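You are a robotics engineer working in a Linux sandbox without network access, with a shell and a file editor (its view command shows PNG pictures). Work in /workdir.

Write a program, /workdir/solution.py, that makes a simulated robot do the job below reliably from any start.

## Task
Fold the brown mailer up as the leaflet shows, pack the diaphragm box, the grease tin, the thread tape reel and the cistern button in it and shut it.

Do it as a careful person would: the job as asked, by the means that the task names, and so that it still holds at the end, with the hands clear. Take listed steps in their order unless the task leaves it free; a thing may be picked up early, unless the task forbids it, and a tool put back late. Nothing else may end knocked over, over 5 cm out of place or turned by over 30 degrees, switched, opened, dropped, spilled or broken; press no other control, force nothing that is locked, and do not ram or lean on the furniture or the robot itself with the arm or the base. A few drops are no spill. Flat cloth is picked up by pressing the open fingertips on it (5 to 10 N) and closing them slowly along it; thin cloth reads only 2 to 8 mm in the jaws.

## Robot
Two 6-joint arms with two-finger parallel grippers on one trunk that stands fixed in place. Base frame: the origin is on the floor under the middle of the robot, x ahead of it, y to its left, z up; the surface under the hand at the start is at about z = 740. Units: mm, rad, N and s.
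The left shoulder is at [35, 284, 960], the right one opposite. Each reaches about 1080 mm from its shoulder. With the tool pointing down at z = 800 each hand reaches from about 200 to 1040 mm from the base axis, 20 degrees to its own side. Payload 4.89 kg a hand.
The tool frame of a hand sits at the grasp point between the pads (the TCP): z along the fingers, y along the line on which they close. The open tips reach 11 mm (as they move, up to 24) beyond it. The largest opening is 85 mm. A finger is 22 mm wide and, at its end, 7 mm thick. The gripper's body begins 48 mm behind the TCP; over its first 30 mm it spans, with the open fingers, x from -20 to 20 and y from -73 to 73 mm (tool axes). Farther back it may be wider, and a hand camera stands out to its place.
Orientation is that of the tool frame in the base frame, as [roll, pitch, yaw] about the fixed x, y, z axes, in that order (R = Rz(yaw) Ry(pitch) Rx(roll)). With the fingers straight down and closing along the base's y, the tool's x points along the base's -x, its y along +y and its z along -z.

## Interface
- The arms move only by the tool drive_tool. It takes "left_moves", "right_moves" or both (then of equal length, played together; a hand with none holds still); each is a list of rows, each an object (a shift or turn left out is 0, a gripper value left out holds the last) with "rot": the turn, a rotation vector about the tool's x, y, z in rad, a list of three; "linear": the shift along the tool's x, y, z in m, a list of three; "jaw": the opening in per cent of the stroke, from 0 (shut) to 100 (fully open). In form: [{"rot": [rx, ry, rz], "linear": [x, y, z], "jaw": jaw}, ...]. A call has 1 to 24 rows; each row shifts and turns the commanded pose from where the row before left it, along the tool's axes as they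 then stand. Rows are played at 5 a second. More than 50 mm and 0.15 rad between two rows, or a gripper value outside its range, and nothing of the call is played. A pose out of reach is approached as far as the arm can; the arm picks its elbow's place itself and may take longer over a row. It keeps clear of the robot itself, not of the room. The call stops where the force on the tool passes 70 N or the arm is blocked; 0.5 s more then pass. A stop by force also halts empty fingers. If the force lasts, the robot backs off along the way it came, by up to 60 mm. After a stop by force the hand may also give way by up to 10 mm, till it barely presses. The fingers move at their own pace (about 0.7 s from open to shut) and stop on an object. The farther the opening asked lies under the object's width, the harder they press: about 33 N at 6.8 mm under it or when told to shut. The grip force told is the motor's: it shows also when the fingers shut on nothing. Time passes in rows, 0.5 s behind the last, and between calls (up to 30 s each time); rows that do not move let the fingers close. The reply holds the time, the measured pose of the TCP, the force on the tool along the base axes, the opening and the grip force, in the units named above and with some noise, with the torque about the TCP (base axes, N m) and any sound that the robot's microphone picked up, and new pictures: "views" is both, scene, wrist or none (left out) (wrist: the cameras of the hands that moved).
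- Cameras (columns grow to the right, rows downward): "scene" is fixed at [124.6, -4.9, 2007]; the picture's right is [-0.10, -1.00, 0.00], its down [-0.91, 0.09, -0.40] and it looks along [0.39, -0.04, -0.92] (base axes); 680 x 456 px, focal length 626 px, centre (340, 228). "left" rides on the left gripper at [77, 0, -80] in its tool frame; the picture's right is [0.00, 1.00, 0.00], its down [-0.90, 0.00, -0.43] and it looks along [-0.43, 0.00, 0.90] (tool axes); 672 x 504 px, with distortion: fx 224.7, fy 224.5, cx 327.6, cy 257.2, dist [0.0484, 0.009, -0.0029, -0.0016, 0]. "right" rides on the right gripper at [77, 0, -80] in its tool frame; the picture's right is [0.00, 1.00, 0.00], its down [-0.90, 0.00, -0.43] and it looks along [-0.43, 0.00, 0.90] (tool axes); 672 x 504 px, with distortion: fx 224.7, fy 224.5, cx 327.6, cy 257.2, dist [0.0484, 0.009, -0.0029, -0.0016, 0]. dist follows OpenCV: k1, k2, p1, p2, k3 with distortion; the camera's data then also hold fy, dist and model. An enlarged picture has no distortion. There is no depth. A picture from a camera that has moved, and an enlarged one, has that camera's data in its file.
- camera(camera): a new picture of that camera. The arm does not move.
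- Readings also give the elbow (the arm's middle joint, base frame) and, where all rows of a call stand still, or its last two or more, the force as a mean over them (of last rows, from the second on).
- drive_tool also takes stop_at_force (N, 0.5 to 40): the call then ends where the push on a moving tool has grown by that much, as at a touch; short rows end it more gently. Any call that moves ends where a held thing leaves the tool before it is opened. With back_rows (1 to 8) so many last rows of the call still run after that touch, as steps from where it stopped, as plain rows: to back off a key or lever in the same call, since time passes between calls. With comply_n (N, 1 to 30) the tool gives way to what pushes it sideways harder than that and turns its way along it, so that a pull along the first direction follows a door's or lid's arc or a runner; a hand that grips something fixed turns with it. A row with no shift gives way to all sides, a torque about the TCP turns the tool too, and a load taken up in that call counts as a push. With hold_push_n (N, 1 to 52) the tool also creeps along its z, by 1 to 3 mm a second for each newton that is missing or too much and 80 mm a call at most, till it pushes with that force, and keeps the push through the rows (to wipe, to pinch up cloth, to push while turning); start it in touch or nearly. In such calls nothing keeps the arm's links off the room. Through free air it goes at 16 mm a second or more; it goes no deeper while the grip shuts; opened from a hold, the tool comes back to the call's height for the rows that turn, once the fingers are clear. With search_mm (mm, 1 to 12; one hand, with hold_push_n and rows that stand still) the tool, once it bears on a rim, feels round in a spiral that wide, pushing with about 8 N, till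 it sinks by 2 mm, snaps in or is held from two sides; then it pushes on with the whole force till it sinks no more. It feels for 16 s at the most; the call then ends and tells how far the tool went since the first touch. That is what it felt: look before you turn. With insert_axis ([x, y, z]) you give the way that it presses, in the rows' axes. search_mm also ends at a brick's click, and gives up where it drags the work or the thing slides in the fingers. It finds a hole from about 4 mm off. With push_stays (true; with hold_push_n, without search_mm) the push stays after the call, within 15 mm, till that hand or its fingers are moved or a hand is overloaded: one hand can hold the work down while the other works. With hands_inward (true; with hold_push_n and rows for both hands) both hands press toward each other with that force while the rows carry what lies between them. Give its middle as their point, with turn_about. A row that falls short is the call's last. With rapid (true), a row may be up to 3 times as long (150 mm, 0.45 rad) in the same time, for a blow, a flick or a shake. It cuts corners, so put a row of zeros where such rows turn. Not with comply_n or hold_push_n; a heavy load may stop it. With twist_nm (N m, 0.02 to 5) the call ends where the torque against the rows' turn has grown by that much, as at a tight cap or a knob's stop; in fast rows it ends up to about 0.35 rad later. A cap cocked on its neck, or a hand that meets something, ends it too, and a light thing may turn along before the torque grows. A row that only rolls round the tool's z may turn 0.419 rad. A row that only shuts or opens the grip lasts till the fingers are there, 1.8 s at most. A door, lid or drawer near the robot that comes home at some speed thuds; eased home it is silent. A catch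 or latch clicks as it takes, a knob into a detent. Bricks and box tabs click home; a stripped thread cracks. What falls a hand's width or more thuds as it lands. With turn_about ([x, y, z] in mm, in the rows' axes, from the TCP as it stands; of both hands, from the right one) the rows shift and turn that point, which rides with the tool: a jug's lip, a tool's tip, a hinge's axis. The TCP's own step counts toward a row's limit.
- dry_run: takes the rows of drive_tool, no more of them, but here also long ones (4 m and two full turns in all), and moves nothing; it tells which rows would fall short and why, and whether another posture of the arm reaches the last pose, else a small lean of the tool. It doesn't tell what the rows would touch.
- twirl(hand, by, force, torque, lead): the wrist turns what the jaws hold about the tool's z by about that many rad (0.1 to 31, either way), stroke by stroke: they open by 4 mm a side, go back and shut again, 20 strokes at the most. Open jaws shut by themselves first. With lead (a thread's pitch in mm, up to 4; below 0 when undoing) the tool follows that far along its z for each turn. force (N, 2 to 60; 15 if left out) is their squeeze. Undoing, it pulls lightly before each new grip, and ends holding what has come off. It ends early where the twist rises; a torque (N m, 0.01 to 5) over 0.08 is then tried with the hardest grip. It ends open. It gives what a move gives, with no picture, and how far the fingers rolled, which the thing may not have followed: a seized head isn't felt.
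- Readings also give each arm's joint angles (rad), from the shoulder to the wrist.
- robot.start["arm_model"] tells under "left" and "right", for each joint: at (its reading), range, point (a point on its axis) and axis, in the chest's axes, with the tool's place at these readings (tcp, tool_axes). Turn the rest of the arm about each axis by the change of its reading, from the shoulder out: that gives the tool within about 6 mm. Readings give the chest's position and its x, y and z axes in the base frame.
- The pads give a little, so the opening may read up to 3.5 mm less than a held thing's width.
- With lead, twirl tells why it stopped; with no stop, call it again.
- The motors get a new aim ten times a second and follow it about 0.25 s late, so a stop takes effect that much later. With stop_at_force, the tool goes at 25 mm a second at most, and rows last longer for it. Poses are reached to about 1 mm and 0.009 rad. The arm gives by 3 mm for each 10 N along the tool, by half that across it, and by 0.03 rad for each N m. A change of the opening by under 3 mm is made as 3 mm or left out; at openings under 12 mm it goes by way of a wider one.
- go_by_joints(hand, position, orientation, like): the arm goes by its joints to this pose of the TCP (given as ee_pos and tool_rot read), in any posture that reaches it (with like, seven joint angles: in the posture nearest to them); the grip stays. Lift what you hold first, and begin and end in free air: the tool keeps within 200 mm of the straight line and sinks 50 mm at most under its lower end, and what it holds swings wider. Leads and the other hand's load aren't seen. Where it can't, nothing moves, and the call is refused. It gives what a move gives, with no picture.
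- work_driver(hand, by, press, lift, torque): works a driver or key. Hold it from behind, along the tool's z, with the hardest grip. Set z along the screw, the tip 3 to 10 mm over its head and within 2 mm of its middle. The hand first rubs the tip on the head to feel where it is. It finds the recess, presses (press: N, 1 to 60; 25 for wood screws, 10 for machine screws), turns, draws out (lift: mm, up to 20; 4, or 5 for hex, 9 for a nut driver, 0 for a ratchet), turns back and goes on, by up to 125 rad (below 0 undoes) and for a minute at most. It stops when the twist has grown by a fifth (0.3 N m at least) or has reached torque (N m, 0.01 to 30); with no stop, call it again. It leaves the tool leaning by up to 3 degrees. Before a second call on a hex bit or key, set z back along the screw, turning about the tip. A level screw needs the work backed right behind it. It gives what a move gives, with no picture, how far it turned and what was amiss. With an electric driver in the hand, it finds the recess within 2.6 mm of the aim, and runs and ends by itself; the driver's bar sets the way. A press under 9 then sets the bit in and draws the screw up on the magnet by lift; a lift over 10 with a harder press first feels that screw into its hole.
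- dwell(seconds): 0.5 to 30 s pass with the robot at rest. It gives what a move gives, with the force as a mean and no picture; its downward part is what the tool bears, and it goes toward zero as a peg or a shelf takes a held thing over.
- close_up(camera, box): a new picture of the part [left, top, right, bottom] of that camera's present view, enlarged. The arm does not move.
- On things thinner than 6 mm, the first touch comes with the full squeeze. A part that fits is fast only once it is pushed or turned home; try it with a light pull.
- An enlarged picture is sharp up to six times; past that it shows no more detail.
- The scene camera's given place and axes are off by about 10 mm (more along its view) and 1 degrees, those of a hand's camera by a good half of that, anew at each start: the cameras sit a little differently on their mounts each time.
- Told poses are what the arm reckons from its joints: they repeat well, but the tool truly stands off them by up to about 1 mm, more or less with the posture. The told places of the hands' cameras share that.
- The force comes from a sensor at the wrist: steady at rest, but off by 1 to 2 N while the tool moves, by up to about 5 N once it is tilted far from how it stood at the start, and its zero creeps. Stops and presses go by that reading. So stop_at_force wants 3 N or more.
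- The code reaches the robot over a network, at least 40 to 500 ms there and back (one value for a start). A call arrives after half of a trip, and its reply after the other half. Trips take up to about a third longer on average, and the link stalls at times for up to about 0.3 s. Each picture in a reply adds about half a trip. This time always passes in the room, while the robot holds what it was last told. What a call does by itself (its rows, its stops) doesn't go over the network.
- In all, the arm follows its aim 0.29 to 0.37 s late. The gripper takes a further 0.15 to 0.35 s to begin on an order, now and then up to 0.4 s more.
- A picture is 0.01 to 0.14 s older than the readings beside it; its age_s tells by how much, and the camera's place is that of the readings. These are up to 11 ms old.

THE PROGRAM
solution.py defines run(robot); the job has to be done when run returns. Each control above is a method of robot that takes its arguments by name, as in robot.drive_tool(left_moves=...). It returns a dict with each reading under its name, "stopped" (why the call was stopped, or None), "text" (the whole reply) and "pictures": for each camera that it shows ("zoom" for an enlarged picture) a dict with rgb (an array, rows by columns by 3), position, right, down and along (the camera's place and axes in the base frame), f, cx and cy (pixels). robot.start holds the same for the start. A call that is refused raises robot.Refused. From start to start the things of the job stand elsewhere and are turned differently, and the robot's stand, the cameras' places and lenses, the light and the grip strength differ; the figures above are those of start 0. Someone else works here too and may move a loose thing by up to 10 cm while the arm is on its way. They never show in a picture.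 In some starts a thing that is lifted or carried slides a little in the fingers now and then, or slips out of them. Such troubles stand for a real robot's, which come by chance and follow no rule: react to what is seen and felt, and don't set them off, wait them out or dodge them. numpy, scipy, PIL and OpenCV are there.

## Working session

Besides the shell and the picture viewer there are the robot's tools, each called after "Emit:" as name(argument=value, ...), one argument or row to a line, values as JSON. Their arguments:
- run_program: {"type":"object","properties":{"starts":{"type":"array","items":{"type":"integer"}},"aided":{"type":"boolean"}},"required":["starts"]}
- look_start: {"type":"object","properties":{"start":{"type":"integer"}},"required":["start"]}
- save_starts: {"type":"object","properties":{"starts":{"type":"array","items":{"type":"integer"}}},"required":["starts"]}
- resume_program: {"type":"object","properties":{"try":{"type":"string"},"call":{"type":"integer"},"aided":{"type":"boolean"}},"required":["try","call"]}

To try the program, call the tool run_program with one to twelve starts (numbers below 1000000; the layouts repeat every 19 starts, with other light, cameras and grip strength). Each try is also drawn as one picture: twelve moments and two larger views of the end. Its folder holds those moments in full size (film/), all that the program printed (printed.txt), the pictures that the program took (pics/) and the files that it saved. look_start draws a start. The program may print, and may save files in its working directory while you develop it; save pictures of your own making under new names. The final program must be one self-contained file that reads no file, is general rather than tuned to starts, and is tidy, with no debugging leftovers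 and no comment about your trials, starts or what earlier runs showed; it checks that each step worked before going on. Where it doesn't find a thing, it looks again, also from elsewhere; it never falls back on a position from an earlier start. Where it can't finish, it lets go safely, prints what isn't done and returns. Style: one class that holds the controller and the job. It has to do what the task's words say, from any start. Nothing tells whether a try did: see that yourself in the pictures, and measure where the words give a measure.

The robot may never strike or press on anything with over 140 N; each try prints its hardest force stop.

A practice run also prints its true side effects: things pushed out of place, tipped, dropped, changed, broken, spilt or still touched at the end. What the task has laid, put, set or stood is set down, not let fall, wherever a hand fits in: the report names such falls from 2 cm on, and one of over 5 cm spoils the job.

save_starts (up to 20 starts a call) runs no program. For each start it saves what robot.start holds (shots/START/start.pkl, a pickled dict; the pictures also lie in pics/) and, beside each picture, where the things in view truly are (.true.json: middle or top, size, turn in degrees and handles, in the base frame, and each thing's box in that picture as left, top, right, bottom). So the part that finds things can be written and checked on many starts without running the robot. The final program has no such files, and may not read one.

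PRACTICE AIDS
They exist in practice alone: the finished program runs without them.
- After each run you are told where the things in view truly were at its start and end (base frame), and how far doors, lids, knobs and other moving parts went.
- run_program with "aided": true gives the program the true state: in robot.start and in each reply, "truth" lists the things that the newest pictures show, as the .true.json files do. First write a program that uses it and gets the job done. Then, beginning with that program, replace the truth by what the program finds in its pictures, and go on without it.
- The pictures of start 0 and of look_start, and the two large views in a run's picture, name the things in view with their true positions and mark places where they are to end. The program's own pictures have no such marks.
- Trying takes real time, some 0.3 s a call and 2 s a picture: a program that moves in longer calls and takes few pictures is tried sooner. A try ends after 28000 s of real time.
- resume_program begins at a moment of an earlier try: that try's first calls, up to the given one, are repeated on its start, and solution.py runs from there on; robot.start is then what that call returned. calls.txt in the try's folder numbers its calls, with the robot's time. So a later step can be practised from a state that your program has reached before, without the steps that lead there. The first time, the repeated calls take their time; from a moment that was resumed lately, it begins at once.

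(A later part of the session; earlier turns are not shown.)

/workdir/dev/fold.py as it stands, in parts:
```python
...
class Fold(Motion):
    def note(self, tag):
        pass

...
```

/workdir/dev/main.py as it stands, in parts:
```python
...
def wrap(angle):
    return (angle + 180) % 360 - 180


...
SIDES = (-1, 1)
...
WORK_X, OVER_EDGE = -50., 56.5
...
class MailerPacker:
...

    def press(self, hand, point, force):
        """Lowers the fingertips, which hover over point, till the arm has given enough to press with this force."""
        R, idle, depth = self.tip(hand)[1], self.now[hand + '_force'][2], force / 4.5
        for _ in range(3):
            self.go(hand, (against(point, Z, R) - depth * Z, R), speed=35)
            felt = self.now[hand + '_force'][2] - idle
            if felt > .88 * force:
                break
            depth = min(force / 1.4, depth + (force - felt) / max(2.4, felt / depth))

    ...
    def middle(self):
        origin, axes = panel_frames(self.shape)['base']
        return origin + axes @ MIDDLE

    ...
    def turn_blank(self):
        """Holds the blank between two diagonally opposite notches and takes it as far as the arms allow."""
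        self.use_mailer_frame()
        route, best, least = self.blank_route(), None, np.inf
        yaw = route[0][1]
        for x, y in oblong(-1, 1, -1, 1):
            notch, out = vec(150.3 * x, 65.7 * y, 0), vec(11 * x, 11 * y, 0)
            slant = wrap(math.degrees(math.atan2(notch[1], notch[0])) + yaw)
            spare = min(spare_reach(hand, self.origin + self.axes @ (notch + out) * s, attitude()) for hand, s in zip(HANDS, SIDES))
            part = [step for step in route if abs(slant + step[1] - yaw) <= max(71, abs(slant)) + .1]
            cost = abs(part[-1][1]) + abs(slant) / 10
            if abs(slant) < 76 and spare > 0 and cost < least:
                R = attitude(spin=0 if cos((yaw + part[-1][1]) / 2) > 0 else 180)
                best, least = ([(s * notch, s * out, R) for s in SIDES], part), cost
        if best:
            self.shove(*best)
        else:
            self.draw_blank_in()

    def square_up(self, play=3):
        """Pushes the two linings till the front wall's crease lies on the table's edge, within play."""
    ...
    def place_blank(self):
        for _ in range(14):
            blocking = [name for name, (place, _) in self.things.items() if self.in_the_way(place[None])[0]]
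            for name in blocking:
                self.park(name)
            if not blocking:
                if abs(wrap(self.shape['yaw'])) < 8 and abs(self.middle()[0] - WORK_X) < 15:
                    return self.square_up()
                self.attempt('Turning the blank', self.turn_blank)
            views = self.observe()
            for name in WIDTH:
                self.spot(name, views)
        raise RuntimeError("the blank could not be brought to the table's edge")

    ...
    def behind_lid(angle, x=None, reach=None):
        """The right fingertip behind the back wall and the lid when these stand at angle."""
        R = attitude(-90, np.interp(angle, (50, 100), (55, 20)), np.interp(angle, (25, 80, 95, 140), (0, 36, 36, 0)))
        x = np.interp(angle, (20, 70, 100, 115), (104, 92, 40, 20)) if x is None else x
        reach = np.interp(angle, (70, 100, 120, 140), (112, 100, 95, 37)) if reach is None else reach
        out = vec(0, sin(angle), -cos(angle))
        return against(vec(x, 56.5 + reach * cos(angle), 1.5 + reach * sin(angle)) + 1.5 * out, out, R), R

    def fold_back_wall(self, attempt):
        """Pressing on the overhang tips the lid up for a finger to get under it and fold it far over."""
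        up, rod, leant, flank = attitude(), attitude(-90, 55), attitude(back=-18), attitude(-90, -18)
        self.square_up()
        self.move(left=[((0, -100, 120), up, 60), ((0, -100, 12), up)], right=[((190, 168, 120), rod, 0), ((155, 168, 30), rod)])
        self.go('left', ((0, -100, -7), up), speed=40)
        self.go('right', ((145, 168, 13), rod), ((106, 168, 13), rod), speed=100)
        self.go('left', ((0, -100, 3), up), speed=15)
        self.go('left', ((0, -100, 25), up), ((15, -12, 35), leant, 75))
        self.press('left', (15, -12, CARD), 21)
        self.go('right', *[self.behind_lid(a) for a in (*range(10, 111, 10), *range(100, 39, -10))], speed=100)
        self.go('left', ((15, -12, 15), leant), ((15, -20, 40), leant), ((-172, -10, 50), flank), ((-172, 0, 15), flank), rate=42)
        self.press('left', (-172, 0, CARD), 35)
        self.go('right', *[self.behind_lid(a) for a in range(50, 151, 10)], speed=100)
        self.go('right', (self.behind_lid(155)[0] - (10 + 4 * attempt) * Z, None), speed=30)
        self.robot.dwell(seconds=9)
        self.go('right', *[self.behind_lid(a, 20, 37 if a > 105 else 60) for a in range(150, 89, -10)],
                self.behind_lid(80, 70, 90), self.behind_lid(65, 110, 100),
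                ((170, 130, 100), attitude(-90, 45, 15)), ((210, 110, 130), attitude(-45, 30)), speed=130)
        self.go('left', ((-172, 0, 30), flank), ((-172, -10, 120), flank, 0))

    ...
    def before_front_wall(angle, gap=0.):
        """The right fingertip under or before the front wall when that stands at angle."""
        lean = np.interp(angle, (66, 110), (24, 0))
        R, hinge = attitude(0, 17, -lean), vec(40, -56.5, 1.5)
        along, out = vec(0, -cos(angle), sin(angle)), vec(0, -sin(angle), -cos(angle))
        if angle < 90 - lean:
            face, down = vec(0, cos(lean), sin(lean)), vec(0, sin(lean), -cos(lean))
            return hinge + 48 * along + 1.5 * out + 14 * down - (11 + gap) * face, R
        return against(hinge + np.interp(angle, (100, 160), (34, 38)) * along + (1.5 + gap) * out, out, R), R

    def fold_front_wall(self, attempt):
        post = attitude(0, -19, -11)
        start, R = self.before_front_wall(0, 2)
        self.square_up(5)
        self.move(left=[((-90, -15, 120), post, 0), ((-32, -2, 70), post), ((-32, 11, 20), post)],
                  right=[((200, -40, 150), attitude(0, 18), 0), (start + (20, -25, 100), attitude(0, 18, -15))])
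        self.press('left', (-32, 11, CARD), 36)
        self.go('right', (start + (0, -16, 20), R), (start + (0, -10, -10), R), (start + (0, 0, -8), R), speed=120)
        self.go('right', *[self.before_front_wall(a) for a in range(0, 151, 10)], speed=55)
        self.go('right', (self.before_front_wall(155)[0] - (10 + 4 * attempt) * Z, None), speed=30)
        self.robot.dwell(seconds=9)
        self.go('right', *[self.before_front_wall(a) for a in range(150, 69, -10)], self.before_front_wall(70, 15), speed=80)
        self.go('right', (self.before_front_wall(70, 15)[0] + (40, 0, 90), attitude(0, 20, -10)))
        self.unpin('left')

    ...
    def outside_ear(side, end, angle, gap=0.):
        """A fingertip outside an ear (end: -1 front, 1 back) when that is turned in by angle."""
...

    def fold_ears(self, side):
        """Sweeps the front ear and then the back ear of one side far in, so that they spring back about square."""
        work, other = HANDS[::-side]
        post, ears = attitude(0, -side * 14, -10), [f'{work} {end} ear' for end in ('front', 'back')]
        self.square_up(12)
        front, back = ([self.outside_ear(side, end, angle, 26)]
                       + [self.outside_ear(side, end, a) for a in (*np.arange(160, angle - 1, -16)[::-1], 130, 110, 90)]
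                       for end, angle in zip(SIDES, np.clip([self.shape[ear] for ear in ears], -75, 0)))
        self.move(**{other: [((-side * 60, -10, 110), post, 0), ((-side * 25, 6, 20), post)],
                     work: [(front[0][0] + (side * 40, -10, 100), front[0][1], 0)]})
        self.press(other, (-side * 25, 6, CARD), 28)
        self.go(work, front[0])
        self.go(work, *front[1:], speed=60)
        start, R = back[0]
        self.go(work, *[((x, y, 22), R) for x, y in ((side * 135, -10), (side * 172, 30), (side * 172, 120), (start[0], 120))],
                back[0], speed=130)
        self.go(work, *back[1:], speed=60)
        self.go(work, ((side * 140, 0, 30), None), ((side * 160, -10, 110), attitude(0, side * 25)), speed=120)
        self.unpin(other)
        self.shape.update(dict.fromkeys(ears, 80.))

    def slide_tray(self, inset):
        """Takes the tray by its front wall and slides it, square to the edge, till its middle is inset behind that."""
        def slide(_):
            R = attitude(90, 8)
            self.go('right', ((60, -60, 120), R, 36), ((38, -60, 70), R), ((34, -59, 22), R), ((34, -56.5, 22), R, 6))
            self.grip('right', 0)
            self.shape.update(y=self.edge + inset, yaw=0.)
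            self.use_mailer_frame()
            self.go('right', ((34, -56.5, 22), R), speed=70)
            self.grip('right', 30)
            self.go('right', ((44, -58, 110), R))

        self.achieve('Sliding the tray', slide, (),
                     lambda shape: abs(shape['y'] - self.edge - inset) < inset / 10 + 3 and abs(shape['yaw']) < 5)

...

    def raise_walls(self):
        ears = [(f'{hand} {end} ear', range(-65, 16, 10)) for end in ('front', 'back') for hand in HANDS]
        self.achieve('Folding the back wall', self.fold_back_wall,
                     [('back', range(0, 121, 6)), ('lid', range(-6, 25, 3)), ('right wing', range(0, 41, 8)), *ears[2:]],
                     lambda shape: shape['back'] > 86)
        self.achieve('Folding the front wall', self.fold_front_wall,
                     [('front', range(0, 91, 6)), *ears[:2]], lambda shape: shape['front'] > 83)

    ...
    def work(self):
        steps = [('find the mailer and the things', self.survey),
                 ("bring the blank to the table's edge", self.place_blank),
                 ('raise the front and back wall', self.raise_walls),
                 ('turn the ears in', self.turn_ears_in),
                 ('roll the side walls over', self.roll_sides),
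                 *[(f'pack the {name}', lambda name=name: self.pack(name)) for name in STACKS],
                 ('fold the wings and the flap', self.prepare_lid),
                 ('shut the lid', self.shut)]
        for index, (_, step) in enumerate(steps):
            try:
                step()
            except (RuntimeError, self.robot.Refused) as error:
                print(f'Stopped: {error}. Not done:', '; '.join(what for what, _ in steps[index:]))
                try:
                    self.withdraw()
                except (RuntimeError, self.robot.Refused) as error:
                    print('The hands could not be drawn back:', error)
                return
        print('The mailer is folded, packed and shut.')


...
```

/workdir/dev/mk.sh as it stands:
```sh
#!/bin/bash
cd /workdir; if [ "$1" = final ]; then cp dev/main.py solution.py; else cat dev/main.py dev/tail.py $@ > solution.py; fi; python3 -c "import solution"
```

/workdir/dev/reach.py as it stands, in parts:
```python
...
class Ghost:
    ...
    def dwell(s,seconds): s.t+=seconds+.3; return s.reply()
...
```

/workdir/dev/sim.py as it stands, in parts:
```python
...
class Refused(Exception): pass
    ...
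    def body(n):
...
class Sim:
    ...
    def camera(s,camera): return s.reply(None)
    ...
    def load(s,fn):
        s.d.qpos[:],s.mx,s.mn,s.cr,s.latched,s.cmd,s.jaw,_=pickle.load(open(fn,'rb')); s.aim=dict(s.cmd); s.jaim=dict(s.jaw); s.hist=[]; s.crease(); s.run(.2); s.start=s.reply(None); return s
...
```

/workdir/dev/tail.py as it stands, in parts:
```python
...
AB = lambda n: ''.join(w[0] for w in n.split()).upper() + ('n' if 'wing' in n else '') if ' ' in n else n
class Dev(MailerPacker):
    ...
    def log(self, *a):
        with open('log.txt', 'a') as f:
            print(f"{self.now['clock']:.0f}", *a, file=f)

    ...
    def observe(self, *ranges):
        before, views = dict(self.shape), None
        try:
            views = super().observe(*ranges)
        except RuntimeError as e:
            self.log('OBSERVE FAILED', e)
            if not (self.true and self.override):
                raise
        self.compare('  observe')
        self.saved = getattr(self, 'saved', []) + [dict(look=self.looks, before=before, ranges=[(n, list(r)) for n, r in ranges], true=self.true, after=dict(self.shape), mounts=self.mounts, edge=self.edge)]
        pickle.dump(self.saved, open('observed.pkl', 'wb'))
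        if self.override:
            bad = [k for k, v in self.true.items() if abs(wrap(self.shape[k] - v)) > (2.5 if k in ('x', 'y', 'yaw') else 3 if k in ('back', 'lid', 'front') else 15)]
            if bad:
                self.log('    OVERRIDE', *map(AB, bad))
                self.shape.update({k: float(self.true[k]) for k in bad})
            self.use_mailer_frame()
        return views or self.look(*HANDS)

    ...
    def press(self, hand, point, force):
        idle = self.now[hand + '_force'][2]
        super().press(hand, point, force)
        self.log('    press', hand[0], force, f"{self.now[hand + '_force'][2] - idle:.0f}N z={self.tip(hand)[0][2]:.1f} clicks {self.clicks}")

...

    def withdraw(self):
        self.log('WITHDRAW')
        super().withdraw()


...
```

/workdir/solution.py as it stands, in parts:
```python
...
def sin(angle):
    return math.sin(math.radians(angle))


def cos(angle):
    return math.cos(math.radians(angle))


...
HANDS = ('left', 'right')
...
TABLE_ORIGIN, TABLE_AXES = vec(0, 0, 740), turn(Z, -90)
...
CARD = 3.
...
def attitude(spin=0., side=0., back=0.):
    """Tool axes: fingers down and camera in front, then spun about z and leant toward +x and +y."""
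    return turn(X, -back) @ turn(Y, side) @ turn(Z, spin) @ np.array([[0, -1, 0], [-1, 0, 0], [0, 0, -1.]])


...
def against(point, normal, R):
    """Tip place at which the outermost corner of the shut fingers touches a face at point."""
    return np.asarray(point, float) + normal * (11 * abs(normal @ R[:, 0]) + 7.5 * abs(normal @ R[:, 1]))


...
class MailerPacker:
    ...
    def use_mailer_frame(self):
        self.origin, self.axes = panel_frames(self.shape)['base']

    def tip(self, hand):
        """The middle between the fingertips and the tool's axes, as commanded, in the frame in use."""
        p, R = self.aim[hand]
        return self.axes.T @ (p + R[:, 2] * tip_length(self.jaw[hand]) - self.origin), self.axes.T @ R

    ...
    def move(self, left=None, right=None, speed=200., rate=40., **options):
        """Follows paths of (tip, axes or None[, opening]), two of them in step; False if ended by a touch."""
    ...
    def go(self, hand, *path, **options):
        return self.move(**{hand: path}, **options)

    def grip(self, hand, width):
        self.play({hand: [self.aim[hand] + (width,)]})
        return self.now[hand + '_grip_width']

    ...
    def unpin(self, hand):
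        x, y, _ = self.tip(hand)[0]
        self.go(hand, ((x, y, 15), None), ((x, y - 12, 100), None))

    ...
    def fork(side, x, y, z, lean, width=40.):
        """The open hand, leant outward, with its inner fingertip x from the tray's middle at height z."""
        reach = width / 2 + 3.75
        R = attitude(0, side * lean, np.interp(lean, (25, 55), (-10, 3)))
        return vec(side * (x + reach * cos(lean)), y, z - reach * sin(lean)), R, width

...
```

```bash
cd /workdir/dev; cat > res.py <<'E'
"""res.py RUN TIME [RUN TIME ...] -- body.py : builds solution.py that resumes with the state of the last observe at TIME."""
import sys,pickle,re,os,numpy as np
args=sys.argv[1:]; body=open(args[-1]).read(); S={}
for run,t in zip(args[:-1:2],args[1:-1:2]):
    t=float(t); d=f'/workdir/runs/{run}/'
    calls=[(int(l.split()[0]),float(l.split()[1])) for l in open(d+'calls.txt') if l[0].isdigit()]
    n,tt=min(calls,key=lambda c:abs(c[1]-t))
    times=[float(l.split()[0]) for l in open(d+'log.txt') if re.match(r'\d+ +observe',l)]
    o=pickle.load(open(d+'observed.pkl','rb'))[max(i for i,x in enumerate(times) if x<=t+.6)]
    S[round(tt,1)]=dict(shape={k:round(float(v),2) for k,v in o['after'].items()},mounts={h:np.round(v,3).tolist() for h,v in o['mounts'].items()},edge=float(o['edge']),things={k:(p.tolist(),float(y)) for k,(p,y) in o.get('things',{}).items()})
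    print(run,'call',n,'t',tt)
open('/tmp/res_tail.py','w').write(f'''

STATES={S!r}
def restore(robot, cls=None):
    j=(cls or Dev)(robot); s=STATES[min(STATES,key=lambda t:abs(t-robot.start['clock']))]
    j.shape=dict(s['shape']); j.edge=s['edge']; j.mounts={{h:np.array(v) for h,v in s['mounts'].items()}}; j.things={{k:(np.array(p),y) for k,(p,y) in s['things'].items()}}
    j.jaw={{h:(0 if w<1.5 else w) for h,w in j.jaw.items()}}; j.use_mailer_frame(); j.agreement=0
    return j
'''+body)
os.system('./mk.sh /tmp/res_tail.py')
E
python3 - <<'E'
t=open('tail.py').read()
t=t.replace("mounts=self.mounts, edge=self.edge)]","mounts=self.mounts, edge=self.edge, things=dict(self.things))]")
t=t.replace("""    def withdraw(self):""","""    def note(self, tag, cam='scene'):
        r = self.robot.camera(camera=cam)
        T = r.get('truth') or []
        T = {t['name'].replace('brown mailer ', ''): t for t in (T['things'] if isinstance(T, dict) else T)}
        m = T.get('brown mailer')
        self.log(f'[{tag}]', f"({-m['centre'][1]:.0f},{m['centre'][0] - self.edge:.0f},{m['centre'][2]:.0f}) {m['yaw'] + 90:.0f} {m['tilt']}" if m else '',
                 *[f"{AB(n)}={t['now']:.0f}" for n, t in sorted(T.items()) if abs(t.get('now', 0)) > 1.5], '|',
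                 *[','.join(f'{v:.0f}' for v in self.axes.T @ TABLE_AXES.T @ self.now[h + '_force']) for h in HANDS])

    def withdraw(self):""")
open('tail.py','w').write(t)
E
cat > /tmp/b1.py <<'E'
class E(Dev):
    def roll_side(self, side):
        (work, other), clicks = HANDS[::-side], self.clicks
        post, up, thumb = attitude(-side * 45, -side * 16, -9), attitude(back=-10), attitude(side * 90, 0, -10)
        self.move(**{other: [((-side * 60, -10, 120), post, 0), ((-side * 32, 4, 20), post)]})
        self.press(other, (-side * 38, 4, CARD), 33)
        if side > 0:
            R = attitude(-90, 50, 15)
            self.go('right', ((200, 60, 130), attitude(-45, 30), 0), ((170, 110, 80), R), ((60, 100, 70), R))
            self.go('right', (against((60, 56, 70), Y, R), R), speed=40)
            self.note('nudged', 'right')
            self.go('right', ((60, 100, 70), R), ((170, 110, 80), R), ((200, 60, 130), attitude(-45, 30)))
            self.note('let go')
        self.go(work, self.fork(side, 220, -46, 120, 40, 0), self.fork(side, 220, -48, 25, 58, 0))
        self.go(work, self.fork(side, 210, -48, -20, 58, 0), self.fork(side, 175, -48, -20, 58, 0), speed=100)
        path = []
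        for a in range(0, 91, 10):
            off = np.interp(a, (0, 30, 90), (16, 6, 3))
            path.append(self.fork(side, 93.3 + 80 * cos(a) + off * sin(a), np.interp(a, (35, 80), (-46, 0)),
                                  1.5 + 80 * sin(a) - off * cos(a), 58, 40 * (a > 60)))
        self.go(work, *path, speed=80)
        self.note('upright', work)
        roll = ((84, 82, 58), (70, 78, 50), (61, 68, 40), (57, 56, 32), (56, 44, 20), (56, 32, 8), (57, 14, 0), (72, 13, -5))
        self.go(work, *[self.fork(side, x, 0, z, lean) for x, z, lean in roll], speed=50)
        self.note('rolled', work)
        self.go(work, ((side * 91, 0, 12), up, 22), speed=30)
        self.grip(work, 0)
        self.note('pinched', work)
        self.grip(work, 26)
        self.note('in slot', work)
        self.go(work, ((side * 89, -12, 72), up), ((side * 89, -22, 76), attitude(side * 45, 0, -12), 0), ((side * 88, -12, 72), thumb))
        self.note('over', work)
        self.go(work, (against((side * 87, -7, 55), Z, thumb), thumb), speed=60)
        for f in (31, 38, 45):
            if f == 31: self.press(work, (side * 87, -7, 51), 31)
            else: self.go(work, (self.tip(work)[0] - 2.7 * Z, None), speed=20)
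            self.note(f'pressed {self.clicks}', work)
            if self.clicks > clicks: break
        else:
            raise RuntimeError('no click')
        self.go(work, ((side * 88, -9, 60), thumb), ((side * 150, -35, 120), attitude(side * 45, side * 15, -10)))
        self.unpin(other)
        self.shape.update({work + ' wall': 90., work + ' top': 90., work + ' lining': 90., 'front': 90., 'back': 90.})
def run(robot):
    j = restore(robot, E)
    j.roll_side(1); j.observe(); j.roll_side(-1); j.observe()
E
python3 res.py 039_start11 261 /tmp/b1.py
```

```text
039_start11 call 119 t 261.4
```

Emit:
resume_program(
  try="039_start11",
  call=119,
  aided=true,
)

```text
start 11: the program crashed; ended at 306 s after 30 calls; force stops 0; side effects: kit box is still touched; kit box right inner is still touched; picture: runs/040_start11/film.png
truly, at the start (base frame, mm): brown mailer middle [612.0, 57.0, 741.0], turned -90.0 degrees; diaphragm box middle [563.0, 340.0, 749.0], turned -45.0 degrees; brown mailer inside top [616.0, 57.0, 743.0], turned -90.0 degrees; grease tin middle [613.0, 461.0, 749.0], turned 11.0 degrees; thread tape reel middle [578.0, -212.0, 748.0], turned -37.0 degrees; cistern button middle [480.0, -148.0, 749.0], turned 33.0 degrees; brown mailer right front ear middle [532.0, -57.0, 741.0], turned to -0.0 degrees (shut 90.0, open 0.0); brown mailer right wall top middle [611.0, -88.0, 741.0], turned to 0.0 degrees (shut 90.0, open 0.0); brown mailer right inner wall middle [611.0, -114.0, 741.0], turned to 0.0 degrees (shut 90.0, open 0.0); brown mailer right outer wall middle [611.0, -60.0, 741.0], turned to -0.0 degrees (shut 90.0, open 0.0); brown mailer right back ear middle [691.0, -57.0, 741.0], turned to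 0.0 degrees (shut 90.0, open 0.0); brown mailer front wall middle [532.0, 58.0, 741.0], turned to 0.0 degrees (shut 90.0, open 0.0); brown mailer back wall middle [692.0, 57.0, 741.0], turned to -0.0 degrees (shut 90.0, open 0.0); brown mailer right lid wing middle [773.0, -42.0, 741.0], turned to 0.0 degrees (shut 90.0, open 0.0); brown mailer left inner wall middle [612.0, 229.0, 741.0], turned to 0.0 degrees (shut 90.0, open 0.0); brown mailer lid middle [771.0, 57.0, 741.0], turned to -0.0 degrees (shut 90.0, open 0.0)
truly, at the end (base frame, mm): brown mailer middle [436.0, 60.0, 741.0], turned -90.0 degrees; diaphragm box middle [563.0, 340.0, 749.0], turned -45.0 degrees; brown mailer inside top [440.0, 60.0, 743.0], turned -90.0 degrees; grease tin middle [613.0, 461.0, 749.0], turned 11.0 degrees; thread tape reel middle [579.0, -239.0, 748.0], turned -53.0 degrees; cistern button middle [489.0, -280.0, 749.0], turned 18.0 degrees; brown mailer right inner wall middle [436.0, -41.0, 788.0], turned to 91.1 degrees (shut 90.0, open 0.0); brown mailer right wall top middle [436.0, -64.0, 783.0], turned to 31.5 degrees (shut 90.0, open 0.0); brown mailer right front ear middle [402.0, -30.0, 766.0], turned to 89.0 degrees (shut 90.0, open 0.0); brown mailer right outer wall middle [436.0, -49.0, 760.0], turned to 51.8 degrees (shut 90.0, open 0.0); brown mailer left front ear middle [401.0, 156.0, 766.0], turned to 74.3 degrees (shut 90.0, open 0.0); brown mailer left back ear middle [472.0, 157.0, 766.0], turned to 72.7 degrees (shut 90.0, open 0.0); brown mailer right back ear middle [470.0, -31.0, 766.0], turned to 89.5 degrees (shut 90.0, open 0.0); brown mailer back wall middle [495.0, 60.0, 766.0], turned to 85.0 degrees (shut 90.0, open 0.0); brown mailer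 front wall middle [377.0, 60.0, 765.0], turned to 85.1 degrees (shut 90.0, open 0.0); brown mailer left outer wall middle [436.0, 177.0, 742.0], turned to 0.2 degrees (shut 90.0, open 0.0)
truly, parts that move: brown mailer right front ear turns from 90 (shut) to 0 (open) degrees: -0 at the start, -63.1 to 89.5 on the way, 89 at the end; brown mailer right wall top turns from 90 (shut) to 0 (open) degrees: 0 at the start, -0.1 to 74.1 on the way, 31.5 at the end; brown mailer right inner wall turns from 90 (shut) to 0 (open) degrees: 0 at the start, 0 to 110.3 on the way, 91.1 at the end; brown mailer right outer wall turns from 90 (shut) to 0 (open) degrees: -0 at the start, -0 to 89.9 on the way, 51.8 at the end; brown mailer right back ear turns from 90 (shut) to 0 (open) degrees: 0 at the start, -40.3 to 89.5 on the way, 89.5 at the end; brown mailer front wall turns from 90 (shut) to 0 (open) degrees: 0 at the start, -2.7 to 155.9 on the way, 85.1 at the end; brown mailer back wall turns from 90 (shut) to 0 (open) degrees: -0 at the start, -0.3 to 151.3 on the way, 85 at the end; brown mailer right lid wing turns from 90 (shut) to 0 (open) degrees: 0 at the start, 0 to 25.2 on the way, 14.5 at the end
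Traceback (most recent call last):
  File "solution.py", line 1285, in run
    j.roll_side(1); j.observe(); j.roll_side(-1); j.observe()
    ~~~~~~~~~~~^^^
  File "solution.py", line 1279, in roll_side
    raise RuntimeError('no click')
RuntimeError: no click
```

```bash
cd /workdir; cat runs/040*/log.txt; ls runs/040*/pics | tail -20
```

```text
267     press l 33 37N z=-8.7 clicks 0
274 [nudged] (-60,16,741) -1 0 BW=92 FW=91 LBE=73 LFE=74 lid=6 RBE=72 RLWn=25 | 4,-5,36 -3,-0,-2
277 [let go] (-60,16,741) -1 0 BW=90 FW=91 LBE=73 LFE=74 RLWn=15 | 4,-4,35 -1,-0,-1
286 [upright] (-60,17,741) 0 0 BW=79 FW=83 LBE=73 LFE=74 RBE=88 RFE=89 RIW=4 ROW=85 RWT=5 | 1,-3,36 -1,-1,-1
290 [rolled] (-60,17,741) 0 0 BW=82 FW=83 LBE=73 LFE=74 RBE=89 RFE=89 RIW=92 ROW=89 RWT=74 | 1,-3,36 -3,-0,-2
293 [pinched] (-60,17,741) 0 0 BW=83 FW=83 LBE=73 LFE=74 RBE=90 RFE=90 RIW=110 ROW=90 RWT=70 | 1,-3,36 -8,-1,1
296 [in slot] (-60,17,741) 0 0 BW=83 FW=83 LBE=73 LFE=74 RBE=89 RFE=89 RIW=100 ROW=89 RWT=67 | 2,-3,35 -1,-1,0
299 [over] (-60,17,741) 0 0 BW=83 FW=83 LBE=73 LFE=74 RFE=80 RIW=60 RLWn=14 ROW=49 RWT=40 | 1,-2,35 1,0,0
304     press r 31 28N z=39.8 clicks 0
304 [pressed 0] (-60,17,741) 0 0 BW=84 FW=84 LBE=73 LFE=74 RBE=86 RFE=85 RIW=87 ROW=49 RWT=35 | 2,-1,35 -4,-5,29
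305 [pressed 0] (-60,17,741) 0 0 BW=84 FW=84 LBE=73 LFE=74 RBE=88 RFE=87 RIW=89 ROW=51 RWT=33 | 2,-1,35 -6,-6,34
306 [pressed 0] (-60,17,741) 0 0 BW=85 FW=85 LBE=73 LFE=74 RBE=90 RFE=89 RIW=91 ROW=52 RWT=32 | 2,-1,35 -7,-5,38
157_right.json
157_right.png
160_scene.json
160_scene.png
164_right.json
164_right.png
166_right.json
166_right.png
170_right.json
170_right.png
172_right.json
172_right.png
174_right.json
174_right.png
179_right.json
179_right.png
181_right.json
181_right.png
183_right.json
183_right.png
```

```bash
cd /workdir; for r in 027 028 029 030 031; do echo "== $r"; cut -c1-170 runs/${r}*/printed.txt | grep -v "^\[front\|^\[back" | tail -14; done; grep -n "def roll_side" -A40 runs/029*/solution.py | tail -26
```

```text
== 027
start OW/WT/IW 90.2 90.5 56.4 FW/BW 86.6 84.4 [81.9 -3.3 15.5] 40.0 0.3 [-0.7  0.5  2.4]
66 OW/WT/IW 89.4 93.4 61.2 FW/BW 86.5 85.0 [83.9 -0.3 13. ] 36.3 0.8 [-1.2 -0.8  1.7]
72 OW/WT/IW 88.7 94.5 65.4 FW/BW 86.5 85.2 [85.8  0.2 12.7] 29.9 3.6 [-6.5  1.3 -0.6]
76 OW/WT/IW 88.5 86.6 77.0 FW/BW 86.5 85.2 [86.5  0.1 13. ] 26.8 4.5 [-6.9  0.5  0.5]
79 OW/WT/IW 88.7 78.3 89.8 FW/BW 86.5 85.2 [88.3  0.2 13.6] 23.1 4.7 [-7.4  0.   1.8]
81 OW/WT/IW 88.9 75.0 95.4 FW/BW 86.5 85.2 [89.   0.3 13.7] 21.1 4.5 [-7.3  0.6  0.8]
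83 OW/WT/IW 89.1 72.2 100.5 FW/BW 86.5 85.2 [89.9  0.6 13.9] 19.1 3.8 [-7.2  0.   0.8]
84.5 OW/WT/IW 89.4 70.3 104.5 FW/BW 86.5 85.2 [90.7  0.6 14. ] 17.6 3.8 [-7.3 -0.6  2.6]
86 OW/WT/IW 89.7 69.8 108.1 FW/BW 86.5 85.2 [91.4  0.7 14. ] 15.6 2.9 [-6.5 -0.8  2.7]
shut OW/WT/IW 90.5 67.7 112.2 FW/BW 86.5 85.2 [90.5  0.9 14.8] 12.1 31.4 [-0.  -0.8  2.4]
== 028
start OW/WT/IW 90.2 90.5 56.4 FW/BW 86.6 84.4 [81.7 -3.2 15.4] 40.0 0.8 [-0.7  0.5  2.4]
70 OW/WT/IW 88.6 94.3 64.7 FW/BW 86.6 85.1 [85.7 -0.8 12.5] 32.3 1.1 [-2.3 -0.9  0.4]
80 OW/WT/IW 88.7 78.0 90.5 FW/BW 86.6 85.2 [88.6  0.  13.7] 22.9 4.0 [-7.6 -1.8  1.1]
86 OW/WT/IW 89.5 79.0 100.6 FW/BW 86.5 85.1 [93.1  0.7 13.7] 16.7 1.2 [-1.9  0.2 -0.3]
87 OW/WT/IW 89.6 79.6 100.8 FW/BW 86.5 85.1 [93.6  0.5 13.7] 14.1 0.5 [-1.9 -0.3  0. ]
88 OW/WT/IW 89.6 79.6 100.8 FW/BW 86.5 85.1 [94.   0.5 13.7] 14.1 1.6 [-3.1 -0.2 -0.1]
89 OW/WT/IW 89.6 79.7 100.7 FW/BW 86.5 85.1 [95.5  0.4 13.7] 14.1 1.6 [-3.   0.1 -0.3]
90 OW/WT/IW 89.6 79.7 100.7 FW/BW 86.5 85.1 [95.9  0.3 13.7] 14.3 1.7 [-3.4  0.3 -0.2]
91 OW/WT/IW 89.6 79.8 100.6 FW/BW 86.5 85.1 [98.   0.1 13.4] 14.1 0.8 [-2.   0.1 -0.8]
92.5 OW/WT/IW 89.6 79.8 100.6 FW/BW 86.5 85.1 [98.5  0.1 13.4] 14.1 1.4 [-3.3  0.1 -0.2]
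later OW/WT/IW 89.6 79.8 100.6 FW/BW 86.5 85.1 [98.5  0.1 13.4] 14.1 1.4 [-3.3  0.1 -0.2]
== 029
left_elbow: [269.0, 351.9, 1324.1]
right_ee_pos: [532.1, -49.7, 815.3]
right_tool_rot: [-3.139, 0.171, 3.14]
right_force: [-4.9, 0.5, 25.6]
right_torque: [-0.16, 0.3, 0.03]
right_grip_width: 0.0
right_grasp_force: 26.5
right_joint angles: [0.473, 0.485, 0.0, 1.946, 2.583, 1.649, 0.468]
right_elbow: [234.1, -322.9, 1336.2]
right joints allow a turn about the tool's z of: [2.443, -3.491]
chest position: [-0.5, 0.1, 960.0]
chest axes: [[1.0, 0.0, 0.0006], [0.0, 1.0, 0.0], [-0.0006, 0.0, 1.0]]
up OW/WT/IW 89.4 94.5 84.6 FW/BW 88.1 88.1 [89.9 -8.  69.3] 0.0 27.7 [-0.3 -0.2  0.3] [535.0, 37.0, 741.0]
later OW/WT/IW 89.4 94.5 84.6 FW/BW 88.2 88.1 [89.9 -8.  69.3] 0.0 27.7 [-0.3 -0.2  0.3] [535.0, 37.0, 741.0]
== 030
[upright] t=153 (15,43,741) -90 0 | BW=82 FW=87 LBE=78 LFE=80 RBE=88 RIW=4 RLW=14 ROW=84 RWT=5 | 4,-6,30 2,-2,1
[level] t=155 (15,43,741) -90 0 | BW=83 FW=87 LBE=78 LFE=80 RBE=90 RFE=90 RIW=13 ROW=90 RWT=72 | 5,-5,30 3,-1,4
[in slot] t=161 (15,43,741) -90 0 | BW=85 FW=87 LBE=78 LFE=80 RBE=90 RFE=90 RIW=104 ROW=90 RWT=75 | 5,-5,30 0,0,0
   TEXT heard: click, click
[home] t=167 (15,44,741) -90 0 | BW=87 FW=88 LBE=78 LFE=80 RBE=90 RFE=90 RIW=87 RLW=14 ROW=90 RWT=94 | 4,-2,29 1,-5,32
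[side] t=172 (15,45,741) -90 0 | LFE=80 RBE=90 RFE=90 RIW=86 RLW=14 ROW=89 RWT=93 | -0,-0,0 0,-1,0
[upright] t=182 (15,44,741) -90 0 | FW=88 LFE=89 LIW=4 LOW=85 LWT=5 RBE=90 RFE=90 RIW=86 ROW=89 RWT=93 | -1,-1,0 -4,-5,27
[level] t=184 (16,44,741) -90 0 | LBE=90 LFE=90 LIW=11 LOW=90 LWT=76 RBE=90 RFE=90 RIW=86 ROW=89 RWT=93 | -2,-0,3 -4,-4,26
[in slot] t=190 (16,45,741) -90 0 | LBE=90 LFE=90 LIW=106 LOW=90 LWT=70 RBE=90 RFE=90 RIW=86 ROW=89 RWT=93 | -1,0,1 -6,-3,26
[home] t=196 (16,44,741) -90 0 | LBE=90 LFE=90 LIW=106 LOW=90 LWT=70 RBE=90 RFE=90 RIW=86 ROW=89 RWT=93 | -0,-6,35 -5,-1,25
[side] t=201 (16,43,741) -90 0 | LBE=90 LFE=90 LIW=106 LOW=90 LWT=70 RFE=90 RLW=14 RWT=93 | -0,-0,1 0,-0,0
[slid] t=213 (99,43,741) -90 0 | BW=88 FW=90 RBE=90 RFE=90 RIW=86 RLW=14 ROW=89 RWT=93 | 0,-0,1 0,-0,0
== 031
[pinched] t=160 (15,43,741) -90 0 | BW=85 FW=87 LBE=78 LFE=80 RBE=90 RFE=90 RIW=110 ROW=90 RWT=70 | 6,-4,30 -8,1,3
[in slot] t=163 (15,43,741) -90 0 | BW=85 FW=87 LBE=78 LFE=80 RBE=90 RFE=90 RIW=108 ROW=90 RWT=71 | 5,-4,30 0,-0,0
   TEXT heard: click, click
[home] t=169 (15,43,741) -90 0 | BW=88 FW=88 LBE=78 LFE=80 RBE=90 RFE=90 RIW=87 RLW=14 ROW=90 RWT=94 | 5,-2,28 1,-6,31
[pinched] t=191 (16,45,741) -90 0 | LBE=90 LFE=90 LIW=107 LOW=90 LWT=73 RBE=89 RFE=89 RIW=86 ROW=89 RWT=93 | -5,-1,10 -4,-3,27
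[in slot] t=193 (17,45,741) -90 0 | LBE=90 LFE=90 LIW=103 LOW=90 LWT=76 RBE=89 RFE=90 RIW=86 ROW=89 RWT=93 | -0,0,1 -3,-3,28
   TEXT heard: click, click
[home] t=199 (17,45,741) -90 0 | LBE=90 LFE=90 LIW=94 LOW=89 LWT=86 RBE=90 RFE=90 RIW=86 ROW=89 RWT=93 | 9,-3,21 -4,-2,27
[slid] t=216 (99,44,741) -90 0 | BW=89 FW=90 RBE=90 RFE=90 RIW=86 RLW=14 ROW=89 RWT=93 | 1,-0,1 0,0,-0
313-        if self.root:
314-            self.go(work, self.fork(side, (68, 55), 42, 0), self.fork(side, (77, 54), 50, 0), self.fork(side, (79, self.root), 50, 0), speed=30)
315-            self.note('root')
316-            self.robot.dwell(seconds=5)
317-            self.go(work, self.fork(side, (79, 59), 50, 0), self.fork(side, (66, 60), 42, 0), self.fork(side, (60, 54), 32, 0), speed=30)
318-            self.note('level')
319-        self.go(work, self.fork(side, (58, 44), 20, 0), self.fork(side, (57, 32), 8, 0), self.fork(side, (57, 14), 0, 0), speed=50)
320-        self.note('down')
321-        up = attitude(back=-10)
322-        for width, x in ((28, 85), (16, 89)):
323-            self.go(work, ((side * x, 0, 12), up), ((side * x, 0, 11), up, width))
324-        self.go(work, ((side * 90, 0, 10), up))
325-        self.grip(work, 0)
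326-        self.note('pinched')
327-        self.unpin(other)
328-        self.go(other, ((-side * 90, -20, 140), attitude(0, -side * 20)))
329-
330-    def let_go(self, side, way=0.):
331-        work = HANDS[::-side][0]
332-        if way:
333-            self.shift(work, 0, way, 0, speed=80)
334-            self.origin = self.origin + way * self.axes[:, 1]
335-        self.grip(work, 24)
336-        self.go(work, ((side * 90, -12, 80), None), ((side * 130, -20, 130), attitude(0, side * 15)))
337-        self.note('side')
338-
```

```bash
cd /workdir/dev; cp main.py main_039.py; python3 - <<'E'
s=open('main.py').read()
def rep(a,b,n=1):
    global s
    assert s.count(a)==n,(a,s.count(a)); s=s.replace(a,b)
# cage
rep("""            part = [step for step in route if abs(slant + step[1] - yaw) <= max(71, abs(slant)) + .1]
""","""            loose = x * y * yaw < 0
            part = [(middle, angle) for middle, angle in route
                    if abs(slant + angle - yaw) <= max(71, abs(slant)) + .1 and abs(angle) >= loose * min(28, abs(yaw) - .1)]
""")
rep("""            cost = abs(part[-1][1]) + abs(slant) / 10
""","""            cost = abs(part[-1][1]) + loose
""")
rep('''"""Holds the blank between two diagonally opposite notches and takes it as far as the arms allow."""''',
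'''"""Holds the blank between two diagonally opposite notches and takes it as far as the arms allow.

        The hold is loose where the fingers turn it by the short ears instead of the long linings."""''')
rep("abs(wrap(self.shape['yaw'])) < 8 and abs(self.middle()[0] - WORK_X) < 15","abs(wrap(self.shape['yaw'])) < 20 and abs(self.middle()[0] - WORK_X) < 20")
# walls
rep("self.press('left', (-172, 0, CARD), 35)","self.press('left', (-172, 0, CARD), 44)")
rep("self.press('left', (-32, 11, CARD), 36)","self.press('left', (-32, 11, CARD), 40)")
rep("np.interp(angle, (70, 100, 120, 140), (112, 100, 95, 37))","np.interp(angle, (70, 100, 120, 140), (112, 100, 95, 42))")
rep("""        self.go('right', (self.behind_lid(155)[0] - (10 + 4 * attempt) * Z, None), speed=30)
        self.robot.dwell(seconds=9)
        self.go('right', *[self.behind_lid(a, 20, 37 if a > 105 else 60) for a in range(150, 89, -10)],
                self.behind_lid(80, 70, 90), self.behind_lid(65, 110, 100),
                ((170, 130, 100), attitude(-90, 45, 15)), ((210, 110, 130), attitude(-45, 30)), speed=130)
""","""        self.press('right', self.behind_lid(155)[0] - 3 * Z, 36 + 6 * attempt)
        self.wait(9)
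        self.go('right', *[self.behind_lid(a, 20, 42 if a > 105 else 60) for a in range(150, 89, -10)], *self.way_from_lid(), speed=130)
""")
rep("""    def fold_back_wall(self, attempt):""","""    def way_from_lid(self):
        return [self.behind_lid(80, 70, 90), self.behind_lid(65, 110, 100),
                ((170, 130, 100), attitude(-90, 45, 15)), ((210, 110, 130), attitude(-45, 30), 0)]

    def fold_back_wall(self, attempt):""")
rep("np.interp(angle, (100, 160), (34, 38))","np.interp(angle, (100, 160), (34, 42))")
rep("""        self.go('right', (self.before_front_wall(155)[0] - (10 + 4 * attempt) * Z, None), speed=30)
        self.robot.dwell(seconds=9)
""","""        self.press('right', self.before_front_wall(155)[0] - 2 * Z, 32 + 6 * attempt)
        self.wait(9)
""")
s=s.replace("self.robot.dwell(seconds=","self.wait(")
rep("""    def press(self, hand, point, force):""","""    def wait(self, seconds):
        self.now = self.robot.dwell(seconds=seconds)
        self.clicks += self.now['text'].count('click')

    def press(self, hand, point, force):""")
# ears
a=s.index("    def fold_ears(self, side):"); b=s.index("    def slide_tray(self, inset):")
s=s[:a]+'''    def fold_ears(self, side):
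        """Sweeps the front ear and then the back ear of one side right over, so that they spring back square."""
        work, other = HANDS[::-side]
        post, ears = attitude(0, -side * 14, -10), [f'{work} {end} ear' for end in ('front', 'back')]
        self.square_up(12)
        for end, ear in zip(SIDES, ears):
            angle = np.clip(self.shape[ear], -75, 0)
            start, R = self.outside_ear(side, end, angle, 26)
            if end < 0:
                self.move(**{other: [((-side * 60, -10, 110), post, 0), ((-side * 25, 6, 20), post)],
                             work: [(start + (side * 40, -10, 100), R, 0)]})
                self.press(other, (-side * 25, 6, CARD), 28)
            else:
                way = (side * 135, -10), (side * 172, 30), (side * 172, 120), (start[0], 120)
                self.go(work, *[((x, y, 22), R) for x, y in way], speed=130)
            self.go(work, (start, R))
            self.go(work, *[self.outside_ear(side, end, a) for a in np.linspace(angle, 178, 15)], speed=60)
            self.wait(2.5)
            self.go(work, *[self.outside_ear(side, end, a) for a in (155, 130, 110, 90)], speed=60)
            self.shape[ear] = 88.
        self.go(work, ((side * 140, 0, 30), None), ((side * 160, -10, 110), attitude(0, side * 25)), speed=120)
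        self.unpin(other)

'''+s[b:]
a=s.index("    def roll_side(self, side):"); b=s.index("    def raise_walls(self):")
s=s[:a]+'''    def lift_side(self, side):
        """Stands a side up: a flat one from under its overhanging corner, one that has sprung back by its wall."""
        hand = HANDS[side > 0]
        if self.shape[hand + ' wall'] > 25:
            path = (170, 110, 45), (140, 78, 50), (95, 78, 50), (70, 72, 42)
            return self.go(hand, *[self.fork(side, x, 0, z, lean) for x, z, lean in path], speed=80)
        self.go(hand, self.fork(side, 220, -46, 120, 40, 0), self.fork(side, 220, -48, 25, 58, 0))
        self.go(hand, self.fork(side, 210, -48, -20, 58, 0), self.fork(side, 175, -48, -20, 58, 0), speed=100)
        path = []
        for a in range(0, 91, 10):
            off = np.interp(a, (0, 30, 90), (16, 6, 3))
            path.append(self.fork(side, 93.3 + 80 * cos(a) + off * sin(a), np.interp(a, (35, 80), (-46, 0)),
                                  1.5 + 80 * sin(a) - off * cos(a), 58, 40 * (a > 60)))
        self.go(hand, *path, speed=80)
        self.go(hand, *[self.fork(side, x, 0, z, lean) for x, z, lean in ((84, 82, 58), (70, 78, 50), (61, 68, 40))], speed=50)

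    def seat_lining(self, side):
        """Turns the lining down over the ears, pinches it till its tabs are over their slots and lets it sink in."""
        hand, up = HANDS[side > 0], attitude(back=-10)
        path = (57, 56, 32), (56, 44, 20), (56, 32, 8), (57, 14, 0), (72, 13, -5)
        self.go(hand, *[self.fork(side, x, 0, z, lean) for x, z, lean in path], speed=50)
        self.go(hand, ((side * 91, 0, 14), up, 22), speed=30)
        self.grip(hand, 0)
        self.grip(hand, 20)
        self.go(hand, ((side * 97, 0, 14), up), speed=15)
        self.go(hand, ((side * 92, 0, 8), up), speed=7)
        self.grip(hand, 28)
        self.go(hand, ((side * 90, 0, 20), up), ((side * 89, -12, 72), up))

    def roll_side(self, side):
        """Rolls a side over the ears and presses on its top till both tabs have clicked home."""
        (work, other), clicks = HANDS[::-side], self.clicks
        post, thumb = attitude(-side * 45, -side * 16, -9), attitude(side * 90, 0, -10)
        self.move(**{other: [((-side * 60, -10, 120), post, 0), ((-side * 32, 4, 20), post)]})
        self.press(other, (-side * 38, 4, CARD), 33)
        if work == 'right':
            self.go(work, *self.way_from_lid()[::-1], self.behind_lid(96, 50, 90), *self.way_from_lid(), speed=130)
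        self.lift_side(side)
        self.shape.update({work + ' wall': 50., work + ' top': 40., work + ' lining': 60.})
        self.seat_lining(side)
        self.go(work, ((side * 89, -22, 76), attitude(side * 45, 0, -12), 0), ((side * 88, -12, 72), thumb))
        for y, force in ((-7, 32), (-24, 42), (8, 42)):
            self.go(work, ((side * 88, y, 60), thumb), speed=60)
            self.press(work, (side * 87, y, 51), force)
            self.go(work, ((side * 88, y, 62), thumb), speed=60)
            if self.clicks != clicks + 1:
                break
        self.go(work, ((side * 100, -15, 85), thumb), ((side * 150, -35, 120), attitude(side * 45, side * 15, -10)))
        self.unpin(other)
        if self.clicks > clicks:
            self.shape.update({work + ' wall': 90., work + ' top': 90., work + ' lining': 90., 'front': 90., 'back': 90.})

'''+s[b:]
open('main.py','w').write(s)
t=open('tail.py').read()
t=t.replace("""    def withdraw(self):""","""    def seat_lining(self, side):
        self.note('lifted', HANDS[side > 0])
        super().seat_lining(side)
        self.note('seated', HANDS[side > 0])

    def wait(self, seconds):
        super().wait(seconds)
        if seconds == 9: self.note('held', 'right')

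    def withdraw(self):""")
open('tail.py','w').write(t)
E
grep -n "def press" -A10 main.py;  (python3 ghost.py "(0,1,3,4)" 6 > /tmp/g1.txt 2>&1 &  python3 ghost.py "(8,13,16,18)" 6 > /tmp/g2.txt 2>&1; wait); cat /tmp/g1.txt /tmp/g2.txt | sed 's/The mailer is folded, packed and shut./OK/' | cut -c1-220
```

```text
251:    def press(self, hand, point, force):
252-        """Lowers the fingertips, which hover over point, till the arm has given enough to press with this force."""
253-        R, idle, depth = self.tip(hand)[1], self.now[hand + '_force'][2], force / 4.5
254-        for _ in range(3):
255-            self.go(hand, (against(point, Z, R) - depth * Z, R), speed=35)
256-            felt = self.now[hand + '_force'][2] - idle
257-            if felt > .88 * force:
258-                break
259-            depth = min(force / 1.4, depth + (force - felt) / max(2.4, felt / depth))
260-
261-    def hover(self, poses):
0 370 OK
   t 610 diap[-222   67]>[-290  100] grea[-129  375]>[-290  290] shove0
1 570 OK
   t 643 diap[-145  131]>[-290  130] grea[103 346]>[500 290] thre[530 119]>[550 110] shove0
   observe>look_from right wall 15
   turn_blank>shove left reach 8
   turn_blank>shove right wall 34
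3 470 OK
   t 627 diap[-298  204]>[-320  200] grea[-151   65]>[-290   70] shove29 shove0
   turn_blank>shove right reach 6
4 420 OK
   t 647 diap[-250  169]>[-300  200] grea[-98 334]>[-340  290] shove-88 shove-29 shove0
8 570 OK
   t 655 grea[-129  222]>[-290  220] shove88 shove29 shove0 diap[-281  426]>[-360  290]
13 470 OK
   t 642 grea[-318  182]>[-370  180] thre[190 122]>[290 240] shove90 shove30 shove0
16 420 OK
   t 643 diap[-170  324]>[-290  290] thre[215 366]>[310 180] shove-88 shove-29 shove0
18 520 OK
   t 583 cist[233 275]>[290 270] shove0
```

```bash
cd /workdir/dev; sed -i "s/self.behind_lid(155)\[0\] - 3 \* Z, 36 + 6/self.behind_lid(155)[0], 33 + 6/; s/self.before_front_wall(155)\[0\] - 2 \* Z, 32 + 6/self.before_front_wall(155)[0], 30 + 6/" main.py; grep -n "(155)" main.py; ./mk.sh
```

```text
817:        self.press('right', self.behind_lid(155)[0], 33 + 6 * attempt)
842:        self.press('right', self.before_front_wall(155)[0], 30 + 6 * attempt)
```

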